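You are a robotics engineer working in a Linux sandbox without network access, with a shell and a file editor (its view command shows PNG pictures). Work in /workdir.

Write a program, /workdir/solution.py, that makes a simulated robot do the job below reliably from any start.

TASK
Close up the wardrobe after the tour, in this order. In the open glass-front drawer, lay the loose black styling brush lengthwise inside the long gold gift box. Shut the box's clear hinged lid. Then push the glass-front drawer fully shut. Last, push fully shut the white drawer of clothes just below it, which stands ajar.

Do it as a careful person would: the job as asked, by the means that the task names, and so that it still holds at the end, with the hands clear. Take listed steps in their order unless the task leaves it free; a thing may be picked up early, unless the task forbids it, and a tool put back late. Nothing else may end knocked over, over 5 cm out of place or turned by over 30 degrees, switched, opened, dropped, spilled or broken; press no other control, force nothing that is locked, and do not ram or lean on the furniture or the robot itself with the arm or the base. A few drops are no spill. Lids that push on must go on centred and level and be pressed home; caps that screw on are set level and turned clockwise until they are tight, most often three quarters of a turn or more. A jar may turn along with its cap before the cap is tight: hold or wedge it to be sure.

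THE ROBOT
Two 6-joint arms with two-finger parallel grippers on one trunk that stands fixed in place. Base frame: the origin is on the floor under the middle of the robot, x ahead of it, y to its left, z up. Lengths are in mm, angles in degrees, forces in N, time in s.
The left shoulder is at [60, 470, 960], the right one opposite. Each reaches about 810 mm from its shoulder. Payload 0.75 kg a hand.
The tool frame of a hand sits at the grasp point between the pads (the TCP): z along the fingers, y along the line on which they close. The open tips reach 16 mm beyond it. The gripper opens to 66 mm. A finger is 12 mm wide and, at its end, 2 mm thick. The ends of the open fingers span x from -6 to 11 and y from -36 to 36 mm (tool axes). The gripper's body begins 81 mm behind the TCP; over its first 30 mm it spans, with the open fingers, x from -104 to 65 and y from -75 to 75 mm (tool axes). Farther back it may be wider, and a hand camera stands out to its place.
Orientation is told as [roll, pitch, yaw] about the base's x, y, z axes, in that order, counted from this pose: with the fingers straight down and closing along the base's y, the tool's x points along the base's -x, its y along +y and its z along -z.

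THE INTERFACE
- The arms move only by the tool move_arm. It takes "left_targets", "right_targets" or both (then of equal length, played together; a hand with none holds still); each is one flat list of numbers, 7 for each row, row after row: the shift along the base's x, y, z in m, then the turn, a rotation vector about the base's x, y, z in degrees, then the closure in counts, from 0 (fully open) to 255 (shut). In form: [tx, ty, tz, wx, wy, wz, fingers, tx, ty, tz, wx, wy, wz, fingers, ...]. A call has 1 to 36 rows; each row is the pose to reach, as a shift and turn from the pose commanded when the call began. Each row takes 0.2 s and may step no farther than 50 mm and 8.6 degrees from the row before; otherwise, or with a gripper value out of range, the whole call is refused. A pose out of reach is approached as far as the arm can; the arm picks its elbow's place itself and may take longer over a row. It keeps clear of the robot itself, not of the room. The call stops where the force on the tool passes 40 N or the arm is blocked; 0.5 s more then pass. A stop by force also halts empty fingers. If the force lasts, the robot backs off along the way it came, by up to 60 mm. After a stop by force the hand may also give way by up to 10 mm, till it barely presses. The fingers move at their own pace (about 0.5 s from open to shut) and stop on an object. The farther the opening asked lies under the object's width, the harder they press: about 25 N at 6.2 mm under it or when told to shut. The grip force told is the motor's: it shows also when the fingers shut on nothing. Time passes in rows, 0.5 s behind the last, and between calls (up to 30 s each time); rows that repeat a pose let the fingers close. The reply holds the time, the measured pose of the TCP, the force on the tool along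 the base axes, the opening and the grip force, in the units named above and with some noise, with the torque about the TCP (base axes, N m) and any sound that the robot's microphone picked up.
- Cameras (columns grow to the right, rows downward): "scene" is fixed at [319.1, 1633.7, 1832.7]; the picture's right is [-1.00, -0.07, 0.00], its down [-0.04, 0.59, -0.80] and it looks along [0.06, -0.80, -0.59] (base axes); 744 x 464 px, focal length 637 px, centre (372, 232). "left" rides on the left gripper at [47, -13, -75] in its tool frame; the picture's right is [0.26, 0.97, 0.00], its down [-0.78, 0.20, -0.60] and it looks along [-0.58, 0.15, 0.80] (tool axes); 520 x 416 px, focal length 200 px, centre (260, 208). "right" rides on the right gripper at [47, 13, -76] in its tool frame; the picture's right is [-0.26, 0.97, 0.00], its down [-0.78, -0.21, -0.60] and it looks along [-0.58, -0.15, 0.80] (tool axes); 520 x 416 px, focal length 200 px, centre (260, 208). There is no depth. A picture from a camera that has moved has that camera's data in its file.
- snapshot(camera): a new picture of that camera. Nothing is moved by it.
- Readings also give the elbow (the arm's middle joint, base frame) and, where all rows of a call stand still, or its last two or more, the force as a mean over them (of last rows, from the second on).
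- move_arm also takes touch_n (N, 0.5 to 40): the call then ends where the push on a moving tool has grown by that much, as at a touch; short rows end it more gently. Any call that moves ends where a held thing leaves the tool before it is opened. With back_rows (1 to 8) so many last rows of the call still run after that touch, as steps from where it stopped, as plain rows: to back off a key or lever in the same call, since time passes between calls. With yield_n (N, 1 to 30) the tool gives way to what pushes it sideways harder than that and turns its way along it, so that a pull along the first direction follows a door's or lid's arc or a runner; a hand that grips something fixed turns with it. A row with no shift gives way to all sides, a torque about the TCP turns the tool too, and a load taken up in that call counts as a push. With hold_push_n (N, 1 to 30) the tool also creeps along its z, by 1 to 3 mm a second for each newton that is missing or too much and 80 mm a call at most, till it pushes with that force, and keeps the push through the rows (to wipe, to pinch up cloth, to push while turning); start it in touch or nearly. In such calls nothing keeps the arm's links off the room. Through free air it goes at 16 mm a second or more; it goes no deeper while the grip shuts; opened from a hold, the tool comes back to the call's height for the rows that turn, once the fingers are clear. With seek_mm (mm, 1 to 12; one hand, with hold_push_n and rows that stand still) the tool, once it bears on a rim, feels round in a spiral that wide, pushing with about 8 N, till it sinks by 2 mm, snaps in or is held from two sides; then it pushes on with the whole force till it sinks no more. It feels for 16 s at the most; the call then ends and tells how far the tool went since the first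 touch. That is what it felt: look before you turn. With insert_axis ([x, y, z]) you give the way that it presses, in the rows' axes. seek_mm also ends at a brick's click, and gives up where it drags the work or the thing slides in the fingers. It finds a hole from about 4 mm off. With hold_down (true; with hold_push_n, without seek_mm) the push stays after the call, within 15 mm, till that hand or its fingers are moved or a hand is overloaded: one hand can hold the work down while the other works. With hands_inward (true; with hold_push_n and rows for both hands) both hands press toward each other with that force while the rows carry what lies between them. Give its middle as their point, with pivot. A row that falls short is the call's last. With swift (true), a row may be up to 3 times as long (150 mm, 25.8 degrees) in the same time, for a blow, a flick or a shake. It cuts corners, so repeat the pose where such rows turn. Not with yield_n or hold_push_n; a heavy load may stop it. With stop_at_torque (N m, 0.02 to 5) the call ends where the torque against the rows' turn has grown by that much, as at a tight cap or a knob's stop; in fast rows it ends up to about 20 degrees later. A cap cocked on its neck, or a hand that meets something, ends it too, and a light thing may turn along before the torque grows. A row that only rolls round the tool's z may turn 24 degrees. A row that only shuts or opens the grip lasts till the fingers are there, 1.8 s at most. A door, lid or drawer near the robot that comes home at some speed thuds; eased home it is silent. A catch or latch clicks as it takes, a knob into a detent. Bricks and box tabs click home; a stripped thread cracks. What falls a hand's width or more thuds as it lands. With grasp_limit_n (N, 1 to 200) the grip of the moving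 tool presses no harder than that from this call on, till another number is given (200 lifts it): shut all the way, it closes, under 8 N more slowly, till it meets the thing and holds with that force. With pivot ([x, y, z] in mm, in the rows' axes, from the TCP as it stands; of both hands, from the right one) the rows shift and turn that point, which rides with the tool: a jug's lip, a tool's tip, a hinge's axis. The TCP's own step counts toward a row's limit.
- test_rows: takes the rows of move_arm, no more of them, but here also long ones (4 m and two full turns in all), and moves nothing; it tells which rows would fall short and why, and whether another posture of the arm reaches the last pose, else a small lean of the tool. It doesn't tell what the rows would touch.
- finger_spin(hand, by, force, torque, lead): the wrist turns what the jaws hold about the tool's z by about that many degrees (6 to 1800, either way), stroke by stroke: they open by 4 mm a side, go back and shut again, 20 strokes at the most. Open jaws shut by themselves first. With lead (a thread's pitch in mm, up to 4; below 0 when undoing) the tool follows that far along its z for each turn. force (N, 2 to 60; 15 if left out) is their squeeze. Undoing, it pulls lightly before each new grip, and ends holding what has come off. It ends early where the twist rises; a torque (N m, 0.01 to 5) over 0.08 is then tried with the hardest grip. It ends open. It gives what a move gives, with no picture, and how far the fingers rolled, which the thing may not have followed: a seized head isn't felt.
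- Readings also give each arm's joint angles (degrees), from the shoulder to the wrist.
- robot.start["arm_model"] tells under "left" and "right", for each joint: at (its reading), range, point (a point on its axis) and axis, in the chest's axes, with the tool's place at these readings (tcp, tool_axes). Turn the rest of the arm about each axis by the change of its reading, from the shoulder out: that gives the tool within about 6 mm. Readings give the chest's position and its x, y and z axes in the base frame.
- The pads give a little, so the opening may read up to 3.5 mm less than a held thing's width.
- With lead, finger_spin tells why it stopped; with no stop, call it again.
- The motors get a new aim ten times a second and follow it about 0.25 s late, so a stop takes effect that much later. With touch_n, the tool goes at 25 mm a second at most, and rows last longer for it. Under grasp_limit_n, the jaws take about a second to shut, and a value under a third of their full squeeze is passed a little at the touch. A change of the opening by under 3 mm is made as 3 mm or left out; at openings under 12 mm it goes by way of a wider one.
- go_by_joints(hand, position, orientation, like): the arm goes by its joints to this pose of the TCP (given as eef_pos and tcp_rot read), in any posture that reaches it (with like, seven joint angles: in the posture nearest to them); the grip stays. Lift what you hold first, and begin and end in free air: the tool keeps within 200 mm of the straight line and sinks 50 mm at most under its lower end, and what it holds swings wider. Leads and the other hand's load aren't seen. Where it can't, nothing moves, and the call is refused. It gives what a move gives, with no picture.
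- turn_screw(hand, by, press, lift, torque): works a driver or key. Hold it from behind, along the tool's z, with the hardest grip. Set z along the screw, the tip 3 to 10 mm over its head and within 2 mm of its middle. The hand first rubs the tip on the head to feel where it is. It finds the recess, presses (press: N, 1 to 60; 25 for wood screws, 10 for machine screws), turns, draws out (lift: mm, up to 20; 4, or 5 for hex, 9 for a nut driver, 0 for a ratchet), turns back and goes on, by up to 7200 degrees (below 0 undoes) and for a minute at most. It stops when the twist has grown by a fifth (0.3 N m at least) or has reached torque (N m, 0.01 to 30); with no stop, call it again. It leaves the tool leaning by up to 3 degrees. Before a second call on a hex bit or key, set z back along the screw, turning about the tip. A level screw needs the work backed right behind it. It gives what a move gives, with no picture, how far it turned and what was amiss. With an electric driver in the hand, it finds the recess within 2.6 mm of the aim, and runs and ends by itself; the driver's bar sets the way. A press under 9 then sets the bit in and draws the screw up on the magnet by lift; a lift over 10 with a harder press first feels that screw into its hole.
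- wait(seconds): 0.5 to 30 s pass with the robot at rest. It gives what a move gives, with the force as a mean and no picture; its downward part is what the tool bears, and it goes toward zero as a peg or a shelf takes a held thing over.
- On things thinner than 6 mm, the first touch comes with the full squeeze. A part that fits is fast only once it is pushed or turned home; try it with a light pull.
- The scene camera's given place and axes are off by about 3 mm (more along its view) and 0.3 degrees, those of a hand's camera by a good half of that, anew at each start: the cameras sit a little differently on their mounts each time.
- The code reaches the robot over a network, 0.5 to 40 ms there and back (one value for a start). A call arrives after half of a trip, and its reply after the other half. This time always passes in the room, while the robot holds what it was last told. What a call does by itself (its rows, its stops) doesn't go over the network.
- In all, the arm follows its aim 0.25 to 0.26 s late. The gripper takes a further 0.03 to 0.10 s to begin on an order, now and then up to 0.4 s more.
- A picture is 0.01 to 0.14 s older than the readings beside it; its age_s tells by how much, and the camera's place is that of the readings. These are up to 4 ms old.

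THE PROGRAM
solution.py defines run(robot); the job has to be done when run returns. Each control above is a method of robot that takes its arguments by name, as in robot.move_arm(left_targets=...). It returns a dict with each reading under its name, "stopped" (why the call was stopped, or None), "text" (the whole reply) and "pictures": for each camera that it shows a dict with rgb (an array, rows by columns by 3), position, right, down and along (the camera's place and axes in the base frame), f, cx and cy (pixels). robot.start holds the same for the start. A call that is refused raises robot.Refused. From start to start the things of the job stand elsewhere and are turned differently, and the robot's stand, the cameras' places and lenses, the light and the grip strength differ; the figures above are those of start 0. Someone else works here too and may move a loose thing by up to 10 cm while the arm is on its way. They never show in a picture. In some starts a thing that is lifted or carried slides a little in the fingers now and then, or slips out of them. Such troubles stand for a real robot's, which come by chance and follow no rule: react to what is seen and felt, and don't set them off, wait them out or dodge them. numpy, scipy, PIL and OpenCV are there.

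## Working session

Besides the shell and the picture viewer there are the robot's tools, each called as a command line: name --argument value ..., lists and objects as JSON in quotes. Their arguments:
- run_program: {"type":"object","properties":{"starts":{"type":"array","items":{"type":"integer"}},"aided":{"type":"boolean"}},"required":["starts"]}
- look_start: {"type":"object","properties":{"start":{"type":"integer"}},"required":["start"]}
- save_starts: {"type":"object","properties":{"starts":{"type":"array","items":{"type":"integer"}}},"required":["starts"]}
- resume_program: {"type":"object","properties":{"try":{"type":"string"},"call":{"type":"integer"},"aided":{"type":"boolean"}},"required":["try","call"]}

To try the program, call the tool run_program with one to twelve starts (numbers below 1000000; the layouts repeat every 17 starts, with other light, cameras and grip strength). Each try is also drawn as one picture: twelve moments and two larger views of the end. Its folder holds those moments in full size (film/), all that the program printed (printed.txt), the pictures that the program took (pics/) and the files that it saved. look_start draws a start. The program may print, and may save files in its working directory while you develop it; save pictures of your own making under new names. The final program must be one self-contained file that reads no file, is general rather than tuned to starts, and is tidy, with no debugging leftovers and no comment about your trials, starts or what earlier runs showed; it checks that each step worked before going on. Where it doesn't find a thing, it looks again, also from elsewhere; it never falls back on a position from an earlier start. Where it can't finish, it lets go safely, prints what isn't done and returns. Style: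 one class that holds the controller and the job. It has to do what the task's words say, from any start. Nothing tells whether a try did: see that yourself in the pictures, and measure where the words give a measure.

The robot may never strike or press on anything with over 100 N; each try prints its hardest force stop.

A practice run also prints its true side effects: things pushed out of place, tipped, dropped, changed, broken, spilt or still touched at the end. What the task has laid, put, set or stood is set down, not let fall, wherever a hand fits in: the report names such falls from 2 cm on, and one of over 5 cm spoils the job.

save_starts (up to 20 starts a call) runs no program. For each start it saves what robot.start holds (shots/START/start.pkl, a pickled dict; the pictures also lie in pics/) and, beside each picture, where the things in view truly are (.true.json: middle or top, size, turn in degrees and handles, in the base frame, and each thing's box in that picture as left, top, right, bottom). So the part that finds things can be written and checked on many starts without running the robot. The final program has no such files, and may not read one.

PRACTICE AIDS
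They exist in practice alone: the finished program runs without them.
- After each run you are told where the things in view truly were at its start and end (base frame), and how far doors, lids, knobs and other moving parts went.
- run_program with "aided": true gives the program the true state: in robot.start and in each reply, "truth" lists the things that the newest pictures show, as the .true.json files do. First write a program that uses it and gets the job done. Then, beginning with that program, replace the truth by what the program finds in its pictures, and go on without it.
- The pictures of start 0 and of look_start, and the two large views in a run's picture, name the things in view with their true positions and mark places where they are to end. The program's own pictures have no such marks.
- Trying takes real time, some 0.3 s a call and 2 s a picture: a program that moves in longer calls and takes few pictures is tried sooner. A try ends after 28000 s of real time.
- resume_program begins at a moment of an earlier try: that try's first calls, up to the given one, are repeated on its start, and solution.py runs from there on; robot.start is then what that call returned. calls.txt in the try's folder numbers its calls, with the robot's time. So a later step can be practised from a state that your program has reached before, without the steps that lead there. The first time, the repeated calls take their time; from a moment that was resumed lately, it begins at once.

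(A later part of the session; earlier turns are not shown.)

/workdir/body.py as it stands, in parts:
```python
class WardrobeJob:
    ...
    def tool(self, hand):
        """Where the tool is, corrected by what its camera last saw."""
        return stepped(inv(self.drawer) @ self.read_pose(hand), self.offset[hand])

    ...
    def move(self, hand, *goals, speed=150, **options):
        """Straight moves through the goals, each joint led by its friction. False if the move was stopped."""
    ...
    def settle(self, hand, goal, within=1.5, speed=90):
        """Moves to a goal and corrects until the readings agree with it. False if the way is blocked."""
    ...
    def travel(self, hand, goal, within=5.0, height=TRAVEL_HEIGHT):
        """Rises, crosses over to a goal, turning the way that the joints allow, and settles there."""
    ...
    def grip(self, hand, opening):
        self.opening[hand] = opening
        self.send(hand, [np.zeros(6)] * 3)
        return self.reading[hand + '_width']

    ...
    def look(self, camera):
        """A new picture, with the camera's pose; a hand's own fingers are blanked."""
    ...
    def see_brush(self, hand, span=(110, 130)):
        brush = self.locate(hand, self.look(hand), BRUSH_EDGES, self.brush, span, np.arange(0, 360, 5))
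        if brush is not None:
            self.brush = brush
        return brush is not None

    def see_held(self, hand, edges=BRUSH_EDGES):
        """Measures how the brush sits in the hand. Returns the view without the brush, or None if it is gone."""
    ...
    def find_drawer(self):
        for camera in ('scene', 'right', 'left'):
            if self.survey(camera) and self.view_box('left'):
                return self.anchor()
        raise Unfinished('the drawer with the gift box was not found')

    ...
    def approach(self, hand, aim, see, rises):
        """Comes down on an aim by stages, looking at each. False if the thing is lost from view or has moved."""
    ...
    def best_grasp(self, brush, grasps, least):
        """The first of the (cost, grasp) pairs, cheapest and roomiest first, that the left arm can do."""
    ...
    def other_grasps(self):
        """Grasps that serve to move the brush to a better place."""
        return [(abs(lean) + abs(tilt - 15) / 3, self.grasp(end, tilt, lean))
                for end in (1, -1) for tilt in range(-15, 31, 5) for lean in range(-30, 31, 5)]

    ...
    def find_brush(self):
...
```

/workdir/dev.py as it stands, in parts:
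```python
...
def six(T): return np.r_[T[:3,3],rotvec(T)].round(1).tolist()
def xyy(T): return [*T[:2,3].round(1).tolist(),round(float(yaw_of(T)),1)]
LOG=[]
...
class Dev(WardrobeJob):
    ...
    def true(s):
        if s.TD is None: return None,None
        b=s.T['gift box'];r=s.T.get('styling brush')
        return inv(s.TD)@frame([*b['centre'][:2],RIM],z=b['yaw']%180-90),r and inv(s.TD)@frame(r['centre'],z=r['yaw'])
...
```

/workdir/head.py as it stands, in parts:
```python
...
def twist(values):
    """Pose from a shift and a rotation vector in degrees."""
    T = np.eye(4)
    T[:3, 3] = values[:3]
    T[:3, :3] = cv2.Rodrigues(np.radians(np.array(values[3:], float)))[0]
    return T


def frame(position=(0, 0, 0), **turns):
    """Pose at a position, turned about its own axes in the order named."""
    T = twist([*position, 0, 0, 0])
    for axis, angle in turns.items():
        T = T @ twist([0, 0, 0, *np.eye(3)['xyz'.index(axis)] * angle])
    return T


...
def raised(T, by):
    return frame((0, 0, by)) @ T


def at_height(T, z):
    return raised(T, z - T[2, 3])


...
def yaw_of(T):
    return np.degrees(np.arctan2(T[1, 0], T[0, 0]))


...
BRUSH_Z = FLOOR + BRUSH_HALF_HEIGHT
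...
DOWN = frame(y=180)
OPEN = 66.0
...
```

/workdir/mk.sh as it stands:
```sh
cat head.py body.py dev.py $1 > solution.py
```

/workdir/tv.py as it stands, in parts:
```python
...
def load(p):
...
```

View /workdir/v.png

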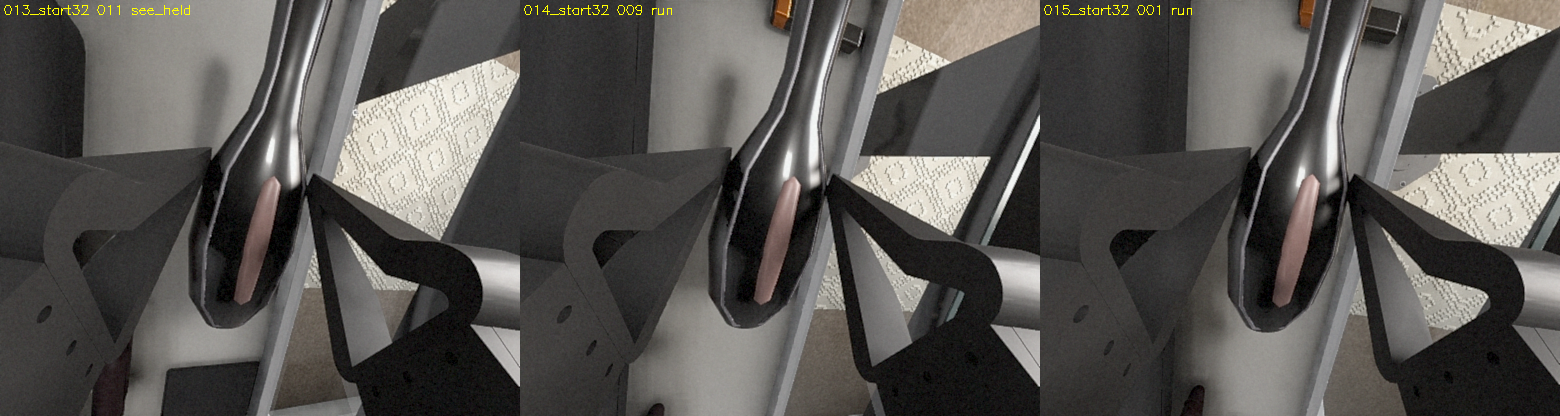

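```bash
cd /workdir && python - <<'E'
import pickle
d=pickle.load(open('/workdir/runs/013_start32/p011.pkl','rb'));st=d['state']
open('x2.py','w').write('''
def run(robot):
    j=Dev(robot)
    j.drawer=np.array(%s);j.box=np.array(%s);j.held=np.array(%s)@twist([0.1,-0.7,0.7,3.9,-1.7,0]);j.offset['left']=np.array(%s);j.opening['left']=0
    T=j.tool('left');T=frame((18,0,-40))@T
    for i in range(14):
        j.move('left',frame((0,-140*(i%%2),0))@T,speed=180)
        r=j.see_held('left');t=j.T['styling brush']
        print(j.reading['time'],j.reading['left_width'],j.reading['left_gripper_force'],t['centre'],t['yaw'],t['tilt'],(j.reading['stopped'] or '')[:150],LOG[-1][4:])
        if r is None: break
'''%(st['drawer'].tolist(),st['box'].tolist(),st['held'].tolist(),st['offset']['left'].tolist()))
E
sh mk.sh x2.py
```

```text
(no output)
```

resume_program --try "013_start32" --call 38 --aided true

```text
start 32: the program ran to its end; ended at 64 s after 14 calls; force stops 0; side effects: none; picture: runs/016_start32/film.png
truly, at the start (base frame, mm): styling brush middle [324.0, 340.0, 705.0], turned -87.0 degrees; gift box middle [341.0, -52.0, 717.0], turned -85.0 degrees; gift box lid middle [405.0, -48.0, 794.0], turned to 110.0 degrees (shut 0.0, open 130.0); glass-front drawer middle [529.0, 300.0, 709.0], slid to 360.0 (shut 0.0, open 420.0); sweater drawer middle [760.0, 322.0, 523.0], slid to 90.0 (shut 0.0, open 420.0); mascara tube middle [332.0, 75.0, 694.0], turned -84.0 degrees; rolled socks middle [677.0, 364.0, 905.0], turned -84.0 degrees; headphones middle [604.0, -39.0, 722.0], turned -85.0 degrees; battery case middle [499.0, 162.0, 728.0], turned -84.0 degrees; rolled belt middle [703.0, 186.0, 899.0], turned -85.0 degrees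; microphone case middle [512.0, 510.0, 781.0], turned -81.0 degrees; camera middle [660.0, 212.0, 730.0], turned -75.0 degrees
truly, at the end (base frame, mm): styling brush middle [327.0, 305.0, 705.0], turned -80.0 degrees; gift box middle [374.0, -50.0, 717.0], turned -84.0 degrees; gift box lid middle [452.0, -42.0, 786.0], turned to 130.0 degrees (shut 0.0, open 130.0); glass-front drawer middle [529.0, 300.0, 709.0], slid to 360.0 (shut 0.0, open 420.0); sweater drawer middle [760.0, 322.0, 523.0], slid to 90.0 (shut 0.0, open 420.0); memory card case middle [381.0, 567.0, 708.0], turned -85.0 degrees; microphone case middle [512.0, 510.0, 781.0], turned -81.0 degrees; battery case middle [499.0, 162.0, 728.0], turned -84.0 degrees; mascara tube middle [332.0, 75.0, 694.0], turned -84.0 degrees; ring light case middle [581.0, 521.0, 723.0], turned -85.0 degrees; filter wallet middle [279.0, 651.0, 689.0], turned -85.0 degrees; power bank middle [372.0, 704.0, 728.0], turned -85.0 degrees; camera middle [660.0, 212.0, 730.0], turned -75.0 degrees; rolled socks middle [677.0, 364.0, 905.0], turned -84.0 degrees; rolled belt middle [703.0, 186.0, 899.0], turned -85.0 degrees
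truly, parts that move: gift box lid turns from 0 (shut) to 130 (open) degrees: 110 at the start, 110 to 130 on the way, 130 at the end; glass-front drawer slides from 0 (shut) to 420 (open) mm: 360 at the start, 360 to 360 on the way, 360 at the end; sweater drawer slides from 0 (shut) to 420 (open) mm: 90 at the start, 90 to 90 on the way, 90 at the end
54.4 51.2 27.1 [342.0, 343.0, 736.0] -87.0 1  held sh 0.90 w 51.2 [0.0, 0.4, 0.7, -3.9, 0.4, 0.3]
55.9 51.2 26.9 [350.0, 208.0, 728.0] -87.0 1  held sh 0.89 w 51.2 [0.2, -0.5, -0.1, -0.2, -0.3, -0.0]
57.4 51.2 27.2 [343.0, 338.0, 736.0] -87.0 0  held sh 0.94 w 51.2 [-0.2, -0.4, -0.1, 0.1, 0.1, 0.0]
58.8 50.7 25.6 [352.0, 206.0, 728.0] -87.0 4  held sh 0.89 w 50.7 [-0.0, 0.2, 0.1, 2.2, -0.7, 0.0]
60.3 50.2 24.4 [342.0, 340.0, 735.0] -87.0 5  held sh 0.86 w 50.2 [-0.5, 0.4, -0.5, 2.6, -0.3, 0.1]
61.8 50.2 23.8 [354.0, 207.0, 729.0] -86.0 6  held sh 0.90 w 50.2 [1.0, 0.2, -0.5, -0.3, 0.0, -0.1]
64.0 0.0 14.9 [327.0, 305.0, 705.0] -80.0 0 stopped in row 4 (left hand): the held thing left the tool; the commanded pose is now the measured one held sh 0.00 w 0.0 False
```

```bash
cd /workdir && cat > x3.py <<'E'

def run(robot):
    j=Dev(robot);h='left'
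    j.find_drawer();j.box[0,3]=95;j.find_brush()
    def G(x,z,end,tilt,lean,deep=7): return frame((x,0,z), z=90 * end, y=lean, x=-tilt) @ frame(z=90) @ DOWN @ frame((-2, 0, -deep))
    def pick(g):
        j.travel(h, at_height(j.brush @ g, 850), within=15,height=800)
        if not j.approach(h, lambda: j.brush @ g,lambda: j.see_brush(h), (100, 35, 0)): return False
        j.held = inv(j.tool(h)) @ j.brush
        j.w0=j.grip(h,0);j.move(h, raised(j.tool(h), 25), speed=100);return True
    g=j.best_grasp(j.brush,[c for c in j.other_grasps() if (j.brush@c[1])[1,0]<0],8)
    for _ in range(3):
        if pick(g): break
        j.find_brush()
    end=1 if yaw_of(j.brush)<0 else -1
    spot=frame((102,50,BRUSH_Z),z=-90*end)
    def down():
        j.settle(h,raised(spot@inv(j.held),25),within=3);j.settle(h,raised(spot@inv(j.held),3),within=3,speed=50);j.grip(h,OPEN);j.brush=spot;j.held=None
    down()
    for x,z,lean in ((-19,6,0),(-19,6,9),(22,5,0),(-19,6,-9),(-32,6,0)):
        j.find_brush()
        if not pick(G(x,z,end,25,lean)): print('no pick');continue
        ws=[j.w0,j.reading['left_width']];T=raised(spot@inv(j.held),25);h0=j.held
        for i in range(10):
            j.move(h,frame((0,-130*(i%2),0))@T,speed=180);ws.append(j.reading['left_width'])
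            if ws[-1]<10: break
        j.look(h);t=j.T['styling brush']
        print(x,lean,ws,t['centre'],t['yaw'],t['tilt'])
        if ws[-1]>10: down()
        else: j.grip(h,OPEN)
E
sh mk.sh x3.py
```

```text
(no output)
```

run_program --starts '[32,17,21,24]' --aided true

```text
start 32: the program ran to its end; ended at 174 s after 156 calls; force stops 0; side effects: none; picture: runs/017_start32/film.png
truly, at the start (base frame, mm): styling brush middle [324.0, 340.0, 705.0], turned -87.0 degrees; gift box middle [341.0, -52.0, 717.0], turned -85.0 degrees; gift box lid middle [405.0, -48.0, 794.0], turned to 110.0 degrees (shut 0.0, open 130.0); glass-front drawer middle [529.0, 300.0, 709.0], slid to 360.0 (shut 0.0, open 420.0); sweater drawer middle [760.0, 322.0, 523.0], slid to 90.0 (shut 0.0, open 420.0); mascara tube middle [332.0, 75.0, 694.0], turned -84.0 degrees; rolled socks middle [677.0, 364.0, 905.0], turned -84.0 degrees; headphones middle [604.0, -39.0, 722.0], turned -85.0 degrees; battery case middle [499.0, 162.0, 728.0], turned -84.0 degrees; rolled belt middle [703.0, 186.0, 899.0], turned -85.0 degrees; microphone case middle [512.0, 510.0, 781.0], turned -81.0 degrees; camera middle [660.0, 212.0, 730.0], turned -75.0 degrees
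truly, at the end (base frame, mm): styling brush middle [348.0, 333.0, 705.0], turned -86.0 degrees; gift box middle [341.0, -52.0, 717.0], turned -85.0 degrees; gift box lid middle [405.0, -48.0, 794.0], turned to 110.3 degrees (shut 0.0, open 130.0); glass-front drawer middle [529.0, 300.0, 709.0], slid to 360.0 (shut 0.0, open 420.0); sweater drawer middle [760.0, 322.0, 523.0], slid to 90.0 (shut 0.0, open 420.0); memory card case middle [381.0, 567.0, 708.0], turned -85.0 degrees; microphone case middle [512.0, 510.0, 781.0], turned -81.0 degrees; battery case middle [499.0, 162.0, 728.0], turned -84.0 degrees; ring light case middle [581.0, 521.0, 723.0], turned -85.0 degrees; mascara tube middle [332.0, 75.0, 694.0], turned -84.0 degrees; filter wallet middle [279.0, 651.0, 689.0], turned -85.0 degrees; power bank middle [372.0, 704.0, 728.0], turned -85.0 degrees; camera middle [660.0, 212.0, 730.0], turned -75.0 degrees; rolled socks middle [677.0, 364.0, 905.0], turned -84.0 degrees; rolled belt middle [703.0, 186.0, 899.0], turned -85.0 degrees
truly, parts that move: gift box lid turns from 0 (shut) to 130 (open) degrees: 110 at the start, 110 to 110.3 on the way, 110.3 at the end; glass-front drawer slides from 0 (shut) to 420 (open) mm: 360 at the start, 360 to 360 on the way, 360 at the end; sweater drawer slides from 0 (shut) to 420 (open) mm: 90 at the start, 90 to 90 on the way, 90 at the end
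-19 0 [51.7, 51.7, 51.7, 51.5, 51.5, 51.5, 51.5, 51.5, 51.5, 51.0, 51.0, 51.0] [355.0, 208.0, 726.0] -85.0 6
-19 9 [51.5, 51.5, 51.5, 51.5, 51.5, 51.5, 51.5, 51.5, 51.5, 51.5, 51.5, 51.5] [355.0, 205.0, 726.0] -87.0 1
22 0 [24.2, 24.2, 24.2, 24.2, 22.9, 22.6, 22.1, 22.1, 22.1, 22.1, 22.1, 22.1] [356.0, 215.0, 721.0] -87.0 7
-19 -9 [50.7, 50.7, 50.7, 50.2, 50.2, 50.2, 50.2, 50.2, 49.9, 49.9, 49.4, 49.4] [358.0, 209.0, 728.0] -86.0 8
-32 0 [54.3, 54.3, 54.3, 54.3, 54.3, 54.3, 54.3, 54.3, 53.6, 53.6, 53.6, 53.6] [358.0, 207.0, 727.0] -85.0 2

start 17: the program ran to its end; ended at 198 s after 176 calls; force stops 2, the hardest at 40 N; side effects: none; picture: runs/017_start17/film.png
truly, at the start (base frame, mm): styling brush middle [409.0, 519.0, 705.0], turned -105.0 degrees; gift box middle [347.0, 149.0, 717.0], turned -95.0 degrees; gift box lid middle [410.0, 142.0, 794.0], turned to 110.0 degrees (shut 0.0, open 130.0); glass-front drawer middle [596.0, 461.0, 709.0], slid to 360.0 (shut 0.0, open 420.0); sweater drawer middle [827.0, 440.0, 523.0], slid to 90.0 (shut 0.0, open 420.0); mascara tube middle [361.0, 276.0, 694.0], turned -94.0 degrees; battery case middle [542.0, 330.0, 728.0], turned -94.0 degrees; headphones middle [607.0, 114.0, 722.0], turned -95.0 degrees
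truly, at the end (base frame, mm): styling brush middle [431.0, 523.0, 705.0], turned -95.0 degrees; gift box middle [354.0, 148.0, 717.0], turned -95.0 degrees; gift box lid middle [417.0, 141.0, 794.0], turned to 110.3 degrees (shut 0.0, open 130.0); glass-front drawer middle [603.0, 460.0, 709.0], slid to 353.1 (shut 0.0, open 420.0); sweater drawer middle [827.0, 440.0, 523.0], slid to 90.0 (shut 0.0, open 420.0); memory card case middle [507.0, 750.0, 708.0], turned -95.0 degrees; microphone case middle [626.0, 669.0, 781.0], turned -91.0 degrees; battery case middle [549.0, 330.0, 728.0], turned -94.0 degrees; ring light case middle [696.0, 668.0, 723.0], turned -95.0 degrees; filter wallet middle [422.0, 852.0, 689.0], turned -95.0 degrees; mascara tube middle [368.0, 275.0, 694.0], turned -94.0 degrees; power bank middle [523.0, 886.0, 728.0], turned -95.0 degrees; camera middle [716.0, 350.0, 730.0], turned -85.0 degrees; shoe wax lid middle [670.0, -510.0, 867.0], turned -95.0 degrees; tin of shoe wax middle [670.0, -510.0, 860.0], turned -95.0 degrees
truly, parts that move: gift box lid turns from 0 (shut) to 130 (open) degrees: 110 at the start, 110 to 110.3 on the way, 110.3 at the end; glass-front drawer slides from 0 (shut) to 420 (open) mm: 360 at the start, 353.1 to 360 on the way, 353.1 at the end; sweater drawer slides from 0 (shut) to 420 (open) mm: 90 at the start, 90 to 90 on the way, 90 at the end
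-19 0 [52.4, 52.4, 52.4, 52.4, 52.4, 52.4, 52.4, 52.4, 52.4, 52.4, 52.4, 52.4] [414.0, 397.0, 730.0] -94.0 1
-19 9 [51.5, 51.5, 51.5, 51.5, 51.5, 51.5, 51.5, 51.5, 51.5, 51.5, 51.5, 51.5] [410.0, 395.0, 728.0] -97.0 0
22 0 [24.2, 24.2, 24.2, 24.2, 24.2, 24.2, 24.2, 24.2, 24.2, 24.2, 24.2, 24.2] [417.0, 398.0, 730.0] -94.0 1
-19 -9 [51.1, 51.1, 51.1, 51.1, 51.1, 51.1, 51.1, 51.1, 51.1, 51.1, 51.1, 51.1] [415.0, 393.0, 729.0] -98.0 0
-32 0 [54.6, 54.6, 54.6, 54.6, 54.6, 54.6, 54.6, 54.6, 54.6, 54.6, 54.6, 54.6] [418.0, 394.0, 728.0] -94.0 1

start 21: the program crashed; ended at 43 s after 33 calls; force stops 4, the hardest at 41 N; side effects: none; picture: runs/017_start21/film.png
truly, at the start (base frame, mm): styling brush middle [372.0, 362.0, 705.0], turned -79.0 degrees; gift box middle [315.0, -35.0, 717.0], turned -94.0 degrees; gift box lid middle [378.0, -40.0, 794.0], turned to 110.0 degrees (shut 0.0, open 130.0); glass-front drawer middle [556.0, 284.0, 709.0], slid to 360.0 (shut 0.0, open 420.0); battery case middle [505.0, 152.0, 728.0], turned -93.0 degrees; mascara tube middle [326.0, 92.0, 694.0], turned -93.0 degrees; microphone case middle [572.0, 493.0, 781.0], turned -90.0 degrees; headphones middle [576.0, -63.0, 722.0], turned -94.0 degrees; memory card case middle [452.0, 571.0, 708.0], turned -94.0 degrees
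truly, at the end (base frame, mm): styling brush middle [434.0, 404.0, 705.0], turned -77.0 degrees; gift box middle [321.0, -35.0, 717.0], turned -94.0 degrees; gift box lid middle [384.0, -41.0, 794.0], turned to 110.1 degrees (shut 0.0, open 130.0); glass-front drawer middle [561.0, 283.0, 709.0], slid to 354.4 (shut 0.0, open 420.0); sweater drawer middle [787.0, 269.0, 523.0], slid to 90.0 (shut 0.0, open 420.0); microphone case middle [579.0, 492.0, 781.0], turned -90.0 degrees; memory card case middle [457.0, 571.0, 708.0], turned -94.0 degrees; ring light case middle [649.0, 493.0, 723.0], turned -94.0 degrees; battery case middle [510.0, 151.0, 728.0], turned -93.0 degrees; filter wallet middle [370.0, 669.0, 689.0], turned -94.0 degrees; power bank middle [470.0, 707.0, 728.0], turned -94.0 degrees; mascara tube middle [331.0, 92.0, 694.0], turned -93.0 degrees; camera middle [677.0, 176.0, 730.0], turned -84.0 degrees
truly, parts that move: gift box lid turns from 0 (shut) to 130 (open) degrees: 110 at the start, 110 to 110.1 on the way, 110.1 at the end; glass-front drawer slides from 0 (shut) to 420 (open) mm: 360 at the start, 354.4 to 360 on the way, 354.4 at the end; sweater drawer slides from 0 (shut) to 420 (open) mm: 90 at the start, 90 to 90 on the way, 90 at the end
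Traceback (most recent call last):
ValueError: not enough values to unpack (expected 2, got 0)

During handling of the above exception, another exception occurred:

Traceback (most recent call last):
  File "solution.py", line 1090, in run
    down()
    ~~~~^^
  File "solution.py", line 1089, in down
    j.settle(h,raised(spot@inv(j.held),25),within=3);j.settle(h,raised(spot@inv(j.held),3),within=3,speed=50);j.grip(h,OPEN);j.brush=spot;j.held=None
                           ~~~^^^^^^^^
numpy.linalg.LinAlgError: 0-dimensional array given. Array must be at least two-dimensional

start 24: the program ran to its end; ended at 157 s after 141 calls; force stops 0; side effects: none; picture: runs/017_start24/film.png
truly, at the start (base frame, mm): styling brush middle [298.0, 311.0, 705.0], turned 121.0 degrees; gift box middle [336.0, -88.0, 717.0], turned -84.0 degrees; gift box lid middle [399.0, -82.0, 794.0], turned to 110.0 degrees (shut 0.0, open 130.0); glass-front drawer middle [517.0, 268.0, 709.0], slid to 360.0 (shut 0.0, open 420.0); mascara tube middle [324.0, 39.0, 694.0], turned -83.0 degrees; battery case middle [490.0, 129.0, 728.0], turned -83.0 degrees; headphones middle [598.0, -70.0, 722.0], turned -84.0 degrees; microphone case middle [496.0, 477.0, 781.0], turned -80.0 degrees; camera middle [650.0, 182.0, 730.0], turned -74.0 degrees; memory card case middle [363.0, 532.0, 708.0], turned -84.0 degrees
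truly, at the end (base frame, mm): styling brush middle [331.0, 294.0, 705.0], turned 97.0 degrees; gift box middle [336.0, -88.0, 717.0], turned -84.0 degrees; gift box lid middle [399.0, -82.0, 794.0], turned to 110.4 degrees (shut 0.0, open 130.0); glass-front drawer middle [517.0, 268.0, 709.0], slid to 360.0 (shut 0.0, open 420.0); battery case middle [490.0, 129.0, 728.0], turned -83.0 degrees; mascara tube middle [324.0, 39.0, 694.0], turned -83.0 degrees; microphone case middle [496.0, 477.0, 781.0], turned -80.0 degrees; ring light case middle [565.0, 490.0, 723.0], turned -84.0 degrees; camera middle [650.0, 182.0, 730.0], turned -74.0 degrees; headphones middle [598.0, -70.0, 722.0], turned -84.0 degrees; plug charger middle [716.0, 39.0, 698.0], turned -54.0 degrees
truly, parts that move: gift box lid turns from 0 (shut) to 130 (open) degrees: 110 at the start, 110 to 110.4 on the way, 110.4 at the end; glass-front drawer slides from 0 (shut) to 420 (open) mm: 360 at the start, 360 to 360 on the way, 360 at the end
-19 0 [53.5, 53.5, 53.5, 53.9, 0.0] [341.0, 195.0, 705.0] 101.0 0
-19 9 [52.1, 51.9, 52.1, 51.9, 51.5, 51.5, 51.5, 51.5, 50.8, 50.8, 50.8, 50.8] [343.0, 175.0, 726.0] 98.0 5
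22 0 [27.5, 27.3, 27.1, 26.6, 26.4, 26.2, 26.0, 25.7, 25.5, 25.3, 25.1, 25.1] [345.0, 173.0, 727.0] 97.0 16
-19 -9 [52.8, 53.2, 0.0] [322.0, 295.0, 705.0] 100.0 0
-32 0 [55.7, 55.7, 55.7, 55.7, 55.7, 55.7, 55.7, 55.7, 55.7, 55.4, 55.2, 55.2] [343.0, 174.0, 724.0] 97.0 2
```

```bash
cd /workdir && python - <<'E'
s=open('x3.py').read()
a=s.index('    for x,z,lean in')
s=s[:a]+'''    for x,deep in ((-19,7),(-34,7),(-34,1),(-19,1)):
      n=0
      while n<70:
        try: j.find_brush()
        except Unfinished: print('lost');return
        if not pick(G(x,6,end,25,0,deep)): print('no pick');n+=20;continue
        ws=[j.w0,j.reading['left_width']];T=raised(spot@inv(j.held),22);h0=j.held
        for i in range(min(14,70-n)):
            j.move(h,frame((0,-130*(i%2),0))@T,speed=180);ws.append(j.reading['left_width']);n+=1
            if ws[-1]<10: break
        r=j.see_held(h);t=j.T['styling brush']
        print(x,deep,'n',len(ws)-2,'slides',int((np.abs(np.diff(ws))>0.05).sum()),ws[0],ws[-1],*((np.round(six(inv(h0)@j.held)).astype(int),) if r is not None else (xyy(j.true()[1]),t['tilt'])))
        if ws[-1]>10: down()
        else: j.grip(h,OPEN)
'''
open('x3.py','w').write(s)
E
sh mk.sh x3.py
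```

```text
(no output)
```

run_program --starts '[32,24]' --aided true

```text
start 32: the program ran to its end; ended at 798 s after 716 calls; force stops 1, the hardest at 52 N; side effects: none; picture: runs/018_start32/film.png
truly, at the start (base frame, mm): styling brush middle [324.0, 340.0, 705.0], turned -87.0 degrees; gift box middle [341.0, -52.0, 717.0], turned -85.0 degrees; gift box lid middle [405.0, -48.0, 794.0], turned to 110.0 degrees (shut 0.0, open 130.0); glass-front drawer middle [529.0, 300.0, 709.0], slid to 360.0 (shut 0.0, open 420.0); sweater drawer middle [760.0, 322.0, 523.0], slid to 90.0 (shut 0.0, open 420.0); mascara tube middle [332.0, 75.0, 694.0], turned -84.0 degrees; rolled socks middle [677.0, 364.0, 905.0], turned -84.0 degrees; headphones middle [604.0, -39.0, 722.0], turned -85.0 degrees; battery case middle [499.0, 162.0, 728.0], turned -84.0 degrees; rolled belt middle [703.0, 186.0, 899.0], turned -85.0 degrees; microphone case middle [512.0, 510.0, 781.0], turned -81.0 degrees; camera middle [660.0, 212.0, 730.0], turned -75.0 degrees
truly, at the end (base frame, mm): styling brush middle [349.0, 334.0, 705.0], turned -86.0 degrees; gift box middle [341.0, -52.0, 717.0], turned -85.0 degrees; gift box lid middle [405.0, -48.0, 794.0], turned to 110.6 degrees (shut 0.0, open 130.0); glass-front drawer middle [529.0, 300.0, 709.0], slid to 360.0 (shut 0.0, open 420.0); sweater drawer middle [760.0, 322.0, 523.0], slid to 90.0 (shut 0.0, open 420.0); memory card case middle [381.0, 567.0, 708.0], turned -85.0 degrees; microphone case middle [512.0, 510.0, 781.0], turned -81.0 degrees; battery case middle [499.0, 162.0, 728.0], turned -84.0 degrees; mascara tube middle [332.0, 75.0, 694.0], turned -84.0 degrees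; ring light case middle [581.0, 521.0, 723.0], turned -85.0 degrees; filter wallet middle [279.0, 651.0, 689.0], turned -85.0 degrees; camera middle [660.0, 212.0, 730.0], turned -75.0 degrees; power bank middle [372.0, 704.0, 728.0], turned -85.0 degrees; rolled socks middle [677.0, 364.0, 905.0], turned -84.0 degrees; rolled belt middle [703.0, 186.0, 899.0], turned -85.0 degrees
truly, parts that move: gift box lid turns from 0 (shut) to 130 (open) degrees: 110 at the start, 110 to 110.6 on the way, 110.6 at the end; glass-front drawer slides from 0 (shut) to 420 (open) mm: 360 at the start, 360 to 360 on the way, 360 at the end; sweater drawer slides from 0 (shut) to 420 (open) mm: 90 at the start, 90 to 90 on the way, 90 at the end
-19 7 n 14 slides 1 52.0 51.7 [ 0  0  0 -2 -2  0]
-19 7 n 14 slides 1 51.7 51.2 [-1 -1 -1 -4 -4  0]
-19 7 n 1 slides 1 51.7 0.0 [103.7, 46.5, -90.2] 0
-19 7 n 14 slides 2 52.0 51.2 [-1  0 -1 -6 -5  0]
-19 7 n 14 slides 2 51.7 51.2 [ 0 -2 -1 -5 -2  0]
-19 7 n 13 slides 2 52.0 51.5 [-1 -1  0 -4 -3  1]
-34 7 n 2 slides 1 54.1 0.0 [104.2, -24.8, -90.2] 0
-34 7 n 14 slides 3 54.3 53.0 [-2 -2 -3 -6  0  0]
-34 7 n 14 slides 2 54.3 53.3 [-1 -2 -2 -7  0  0]
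-34 7 n 14 slides 2 54.3 53.0 [-1 -2 -3 -7  0  0]
-34 7 n 14 slides 3 54.6 0.0 [106.0, -60.1, -81.2] 0
-34 7 n 12 slides 2 54.6 53.3 [ 0 -2 -4 -7  0  0]
-34 1 n 14 slides 1 53.8 52.3 [-2 -1  4  2 -5  1]
-34 1 n 2 slides 1 53.0 0.0 [106.8, -7.0, -88.2] 0
-34 1 n 1 slides 2 54.1 0.0 [107.3, -2.0, -88.2] 0
-34 1 n 14 slides 4 53.8 51.5 [-6 -3  6 -2 -7 -2]
-34 1 n 14 slides 2 53.6 51.5 [-5 -1  5 -1 -6  0]
-34 1 n 14 slides 1 53.8 53.6 [ 0 -2  0 -1  0  0]
-34 1 n 11 slides 1 53.6 53.0 [-2 -1  2 -1 -2  0]
-19 1 n 14 slides 1 51.2 50.2 [ 0  0  2  1 -4  1]
-19 1 n 14 slides 2 50.7 49.9 [ 0 -1  3 -2 -5  0]
-19 1 n 14 slides 2 50.7 50.2 [ 0 -2  2 -2 -3 -1]
-19 1 n 14 slides 6 51.2 49.7 [-2 -1 -1  2 -5 -2]
-19 1 n 14 slides 2 51.0 50.2 [ 0 -2  2 -1 -4  0]

start 24: the program ran to its end; ended at 857 s after 760 calls; force stops 0; side effects: none; picture: runs/018_start24/film.png
truly, at the start (base frame, mm): styling brush middle [298.0, 311.0, 705.0], turned 121.0 degrees; gift box middle [336.0, -88.0, 717.0], turned -84.0 degrees; gift box lid middle [399.0, -82.0, 794.0], turned to 110.0 degrees (shut 0.0, open 130.0); glass-front drawer middle [517.0, 268.0, 709.0], slid to 360.0 (shut 0.0, open 420.0); mascara tube middle [324.0, 39.0, 694.0], turned -83.0 degrees; battery case middle [490.0, 129.0, 728.0], turned -83.0 degrees; headphones middle [598.0, -70.0, 722.0], turned -84.0 degrees; microphone case middle [496.0, 477.0, 781.0], turned -80.0 degrees; camera middle [650.0, 182.0, 730.0], turned -74.0 degrees; memory card case middle [363.0, 532.0, 708.0], turned -84.0 degrees
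truly, at the end (base frame, mm): styling brush middle [329.0, 305.0, 705.0], turned 98.0 degrees; gift box middle [336.0, -88.0, 717.0], turned -84.0 degrees; gift box lid middle [399.0, -82.0, 794.0], turned to 110.6 degrees (shut 0.0, open 130.0); glass-front drawer middle [516.0, 268.0, 709.0], slid to 360.0 (shut 0.0, open 420.0); battery case middle [490.0, 129.0, 728.0], turned -83.0 degrees; memory card case middle [363.0, 532.0, 708.0], turned -84.0 degrees; microphone case middle [496.0, 477.0, 781.0], turned -80.0 degrees; ring light case middle [565.0, 490.0, 723.0], turned -84.0 degrees; camera middle [650.0, 182.0, 730.0], turned -74.0 degrees; headphones middle [598.0, -70.0, 722.0], turned -84.0 degrees
truly, parts that move: gift box lid turns from 0 (shut) to 130 (open) degrees: 110 at the start, 110 to 110.6 on the way, 110.6 at the end; glass-front drawer slides from 0 (shut) to 420 (open) mm: 360 at the start, 360 to 360 on the way, 360 at the end
-19 7 n 14 slides 1 53.7 52.8 [-3 -1  1 -2  0  1]
-19 7 n 14 slides 0 53.5 53.5 [0 1 1 0 0 0]
-19 7 n 14 slides 1 53.2 52.8 [-2  1  1 -2 -1  1]
-19 7 n 2 slides 2 53.7 0.0 [107.2, -48.6, 88.5] 0
-19 7 n 2 slides 2 53.5 0.0 [114.5, 42.2, 91.5] 0
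-19 7 n 14 slides 1 53.5 52.8 [-4  0  1 -3 -1  1]
-19 7 n 10 slides 1 53.5 52.8 [-3  1  0 -4 -1  1]
-34 7 n 1 slides 2 56.1 0.0 [103.6, 52.5, 90.5] 0
-34 7 n 14 slides 2 56.1 54.6 [-4  1 -4 -8  3  2]
-34 7 n 5 slides 6 56.5 0.0 [90.7, -52.7, 97.5] 0
-34 7 n 14 slides 2 56.3 54.6 [-2 -1 -4 -9  3  0]
-34 7 n 14 slides 1 56.1 54.8 [-3  0 -3 -8  4  1]
-34 7 n 14 slides 1 56.1 55.9 [-2  2 -4 -1  5  0]
-34 7 n 8 slides 0 56.1 56.1 [ 0  1 -1  0  1  0]
-34 1 n 2 slides 1 56.3 0.0 [104.5, -19.1, 93.5] 0
-34 1 n 14 slides 0 56.1 56.1 [0 2 0 0 0 0]
-34 1 n 14 slides 0 56.1 56.1 [ 0  1  0  0  1 -1]
-34 1 n 14 slides 1 56.1 55.7 [-1 -1  0 -2  2  0]
-34 1 n 14 slides 2 56.5 55.4 [-5  1 -5 -6  7  2]
-34 1 n 12 slides 1 56.1 55.9 [-2  1 -2 -1  2  0]
-19 1 n 14 slides 0 53.5 53.5 [0 0 0 0 0 0]
-19 1 n 14 slides 3 53.7 51.9 [-4  0  3 -8 -2  0]
-19 1 n 1 slides 2 53.9 0.0 [104.8, 54.3, 90.5] 0
-19 1 n 14 slides 0 53.5 53.5 [ 0 -1  0  0  0  0]
-19 1 n 14 slides 1 53.7 53.0 [-3  1  1 -3 -1  0]
-19 1 n 13 slides 2 53.7 52.1 [-4  0  2 -7 -2  1]
```

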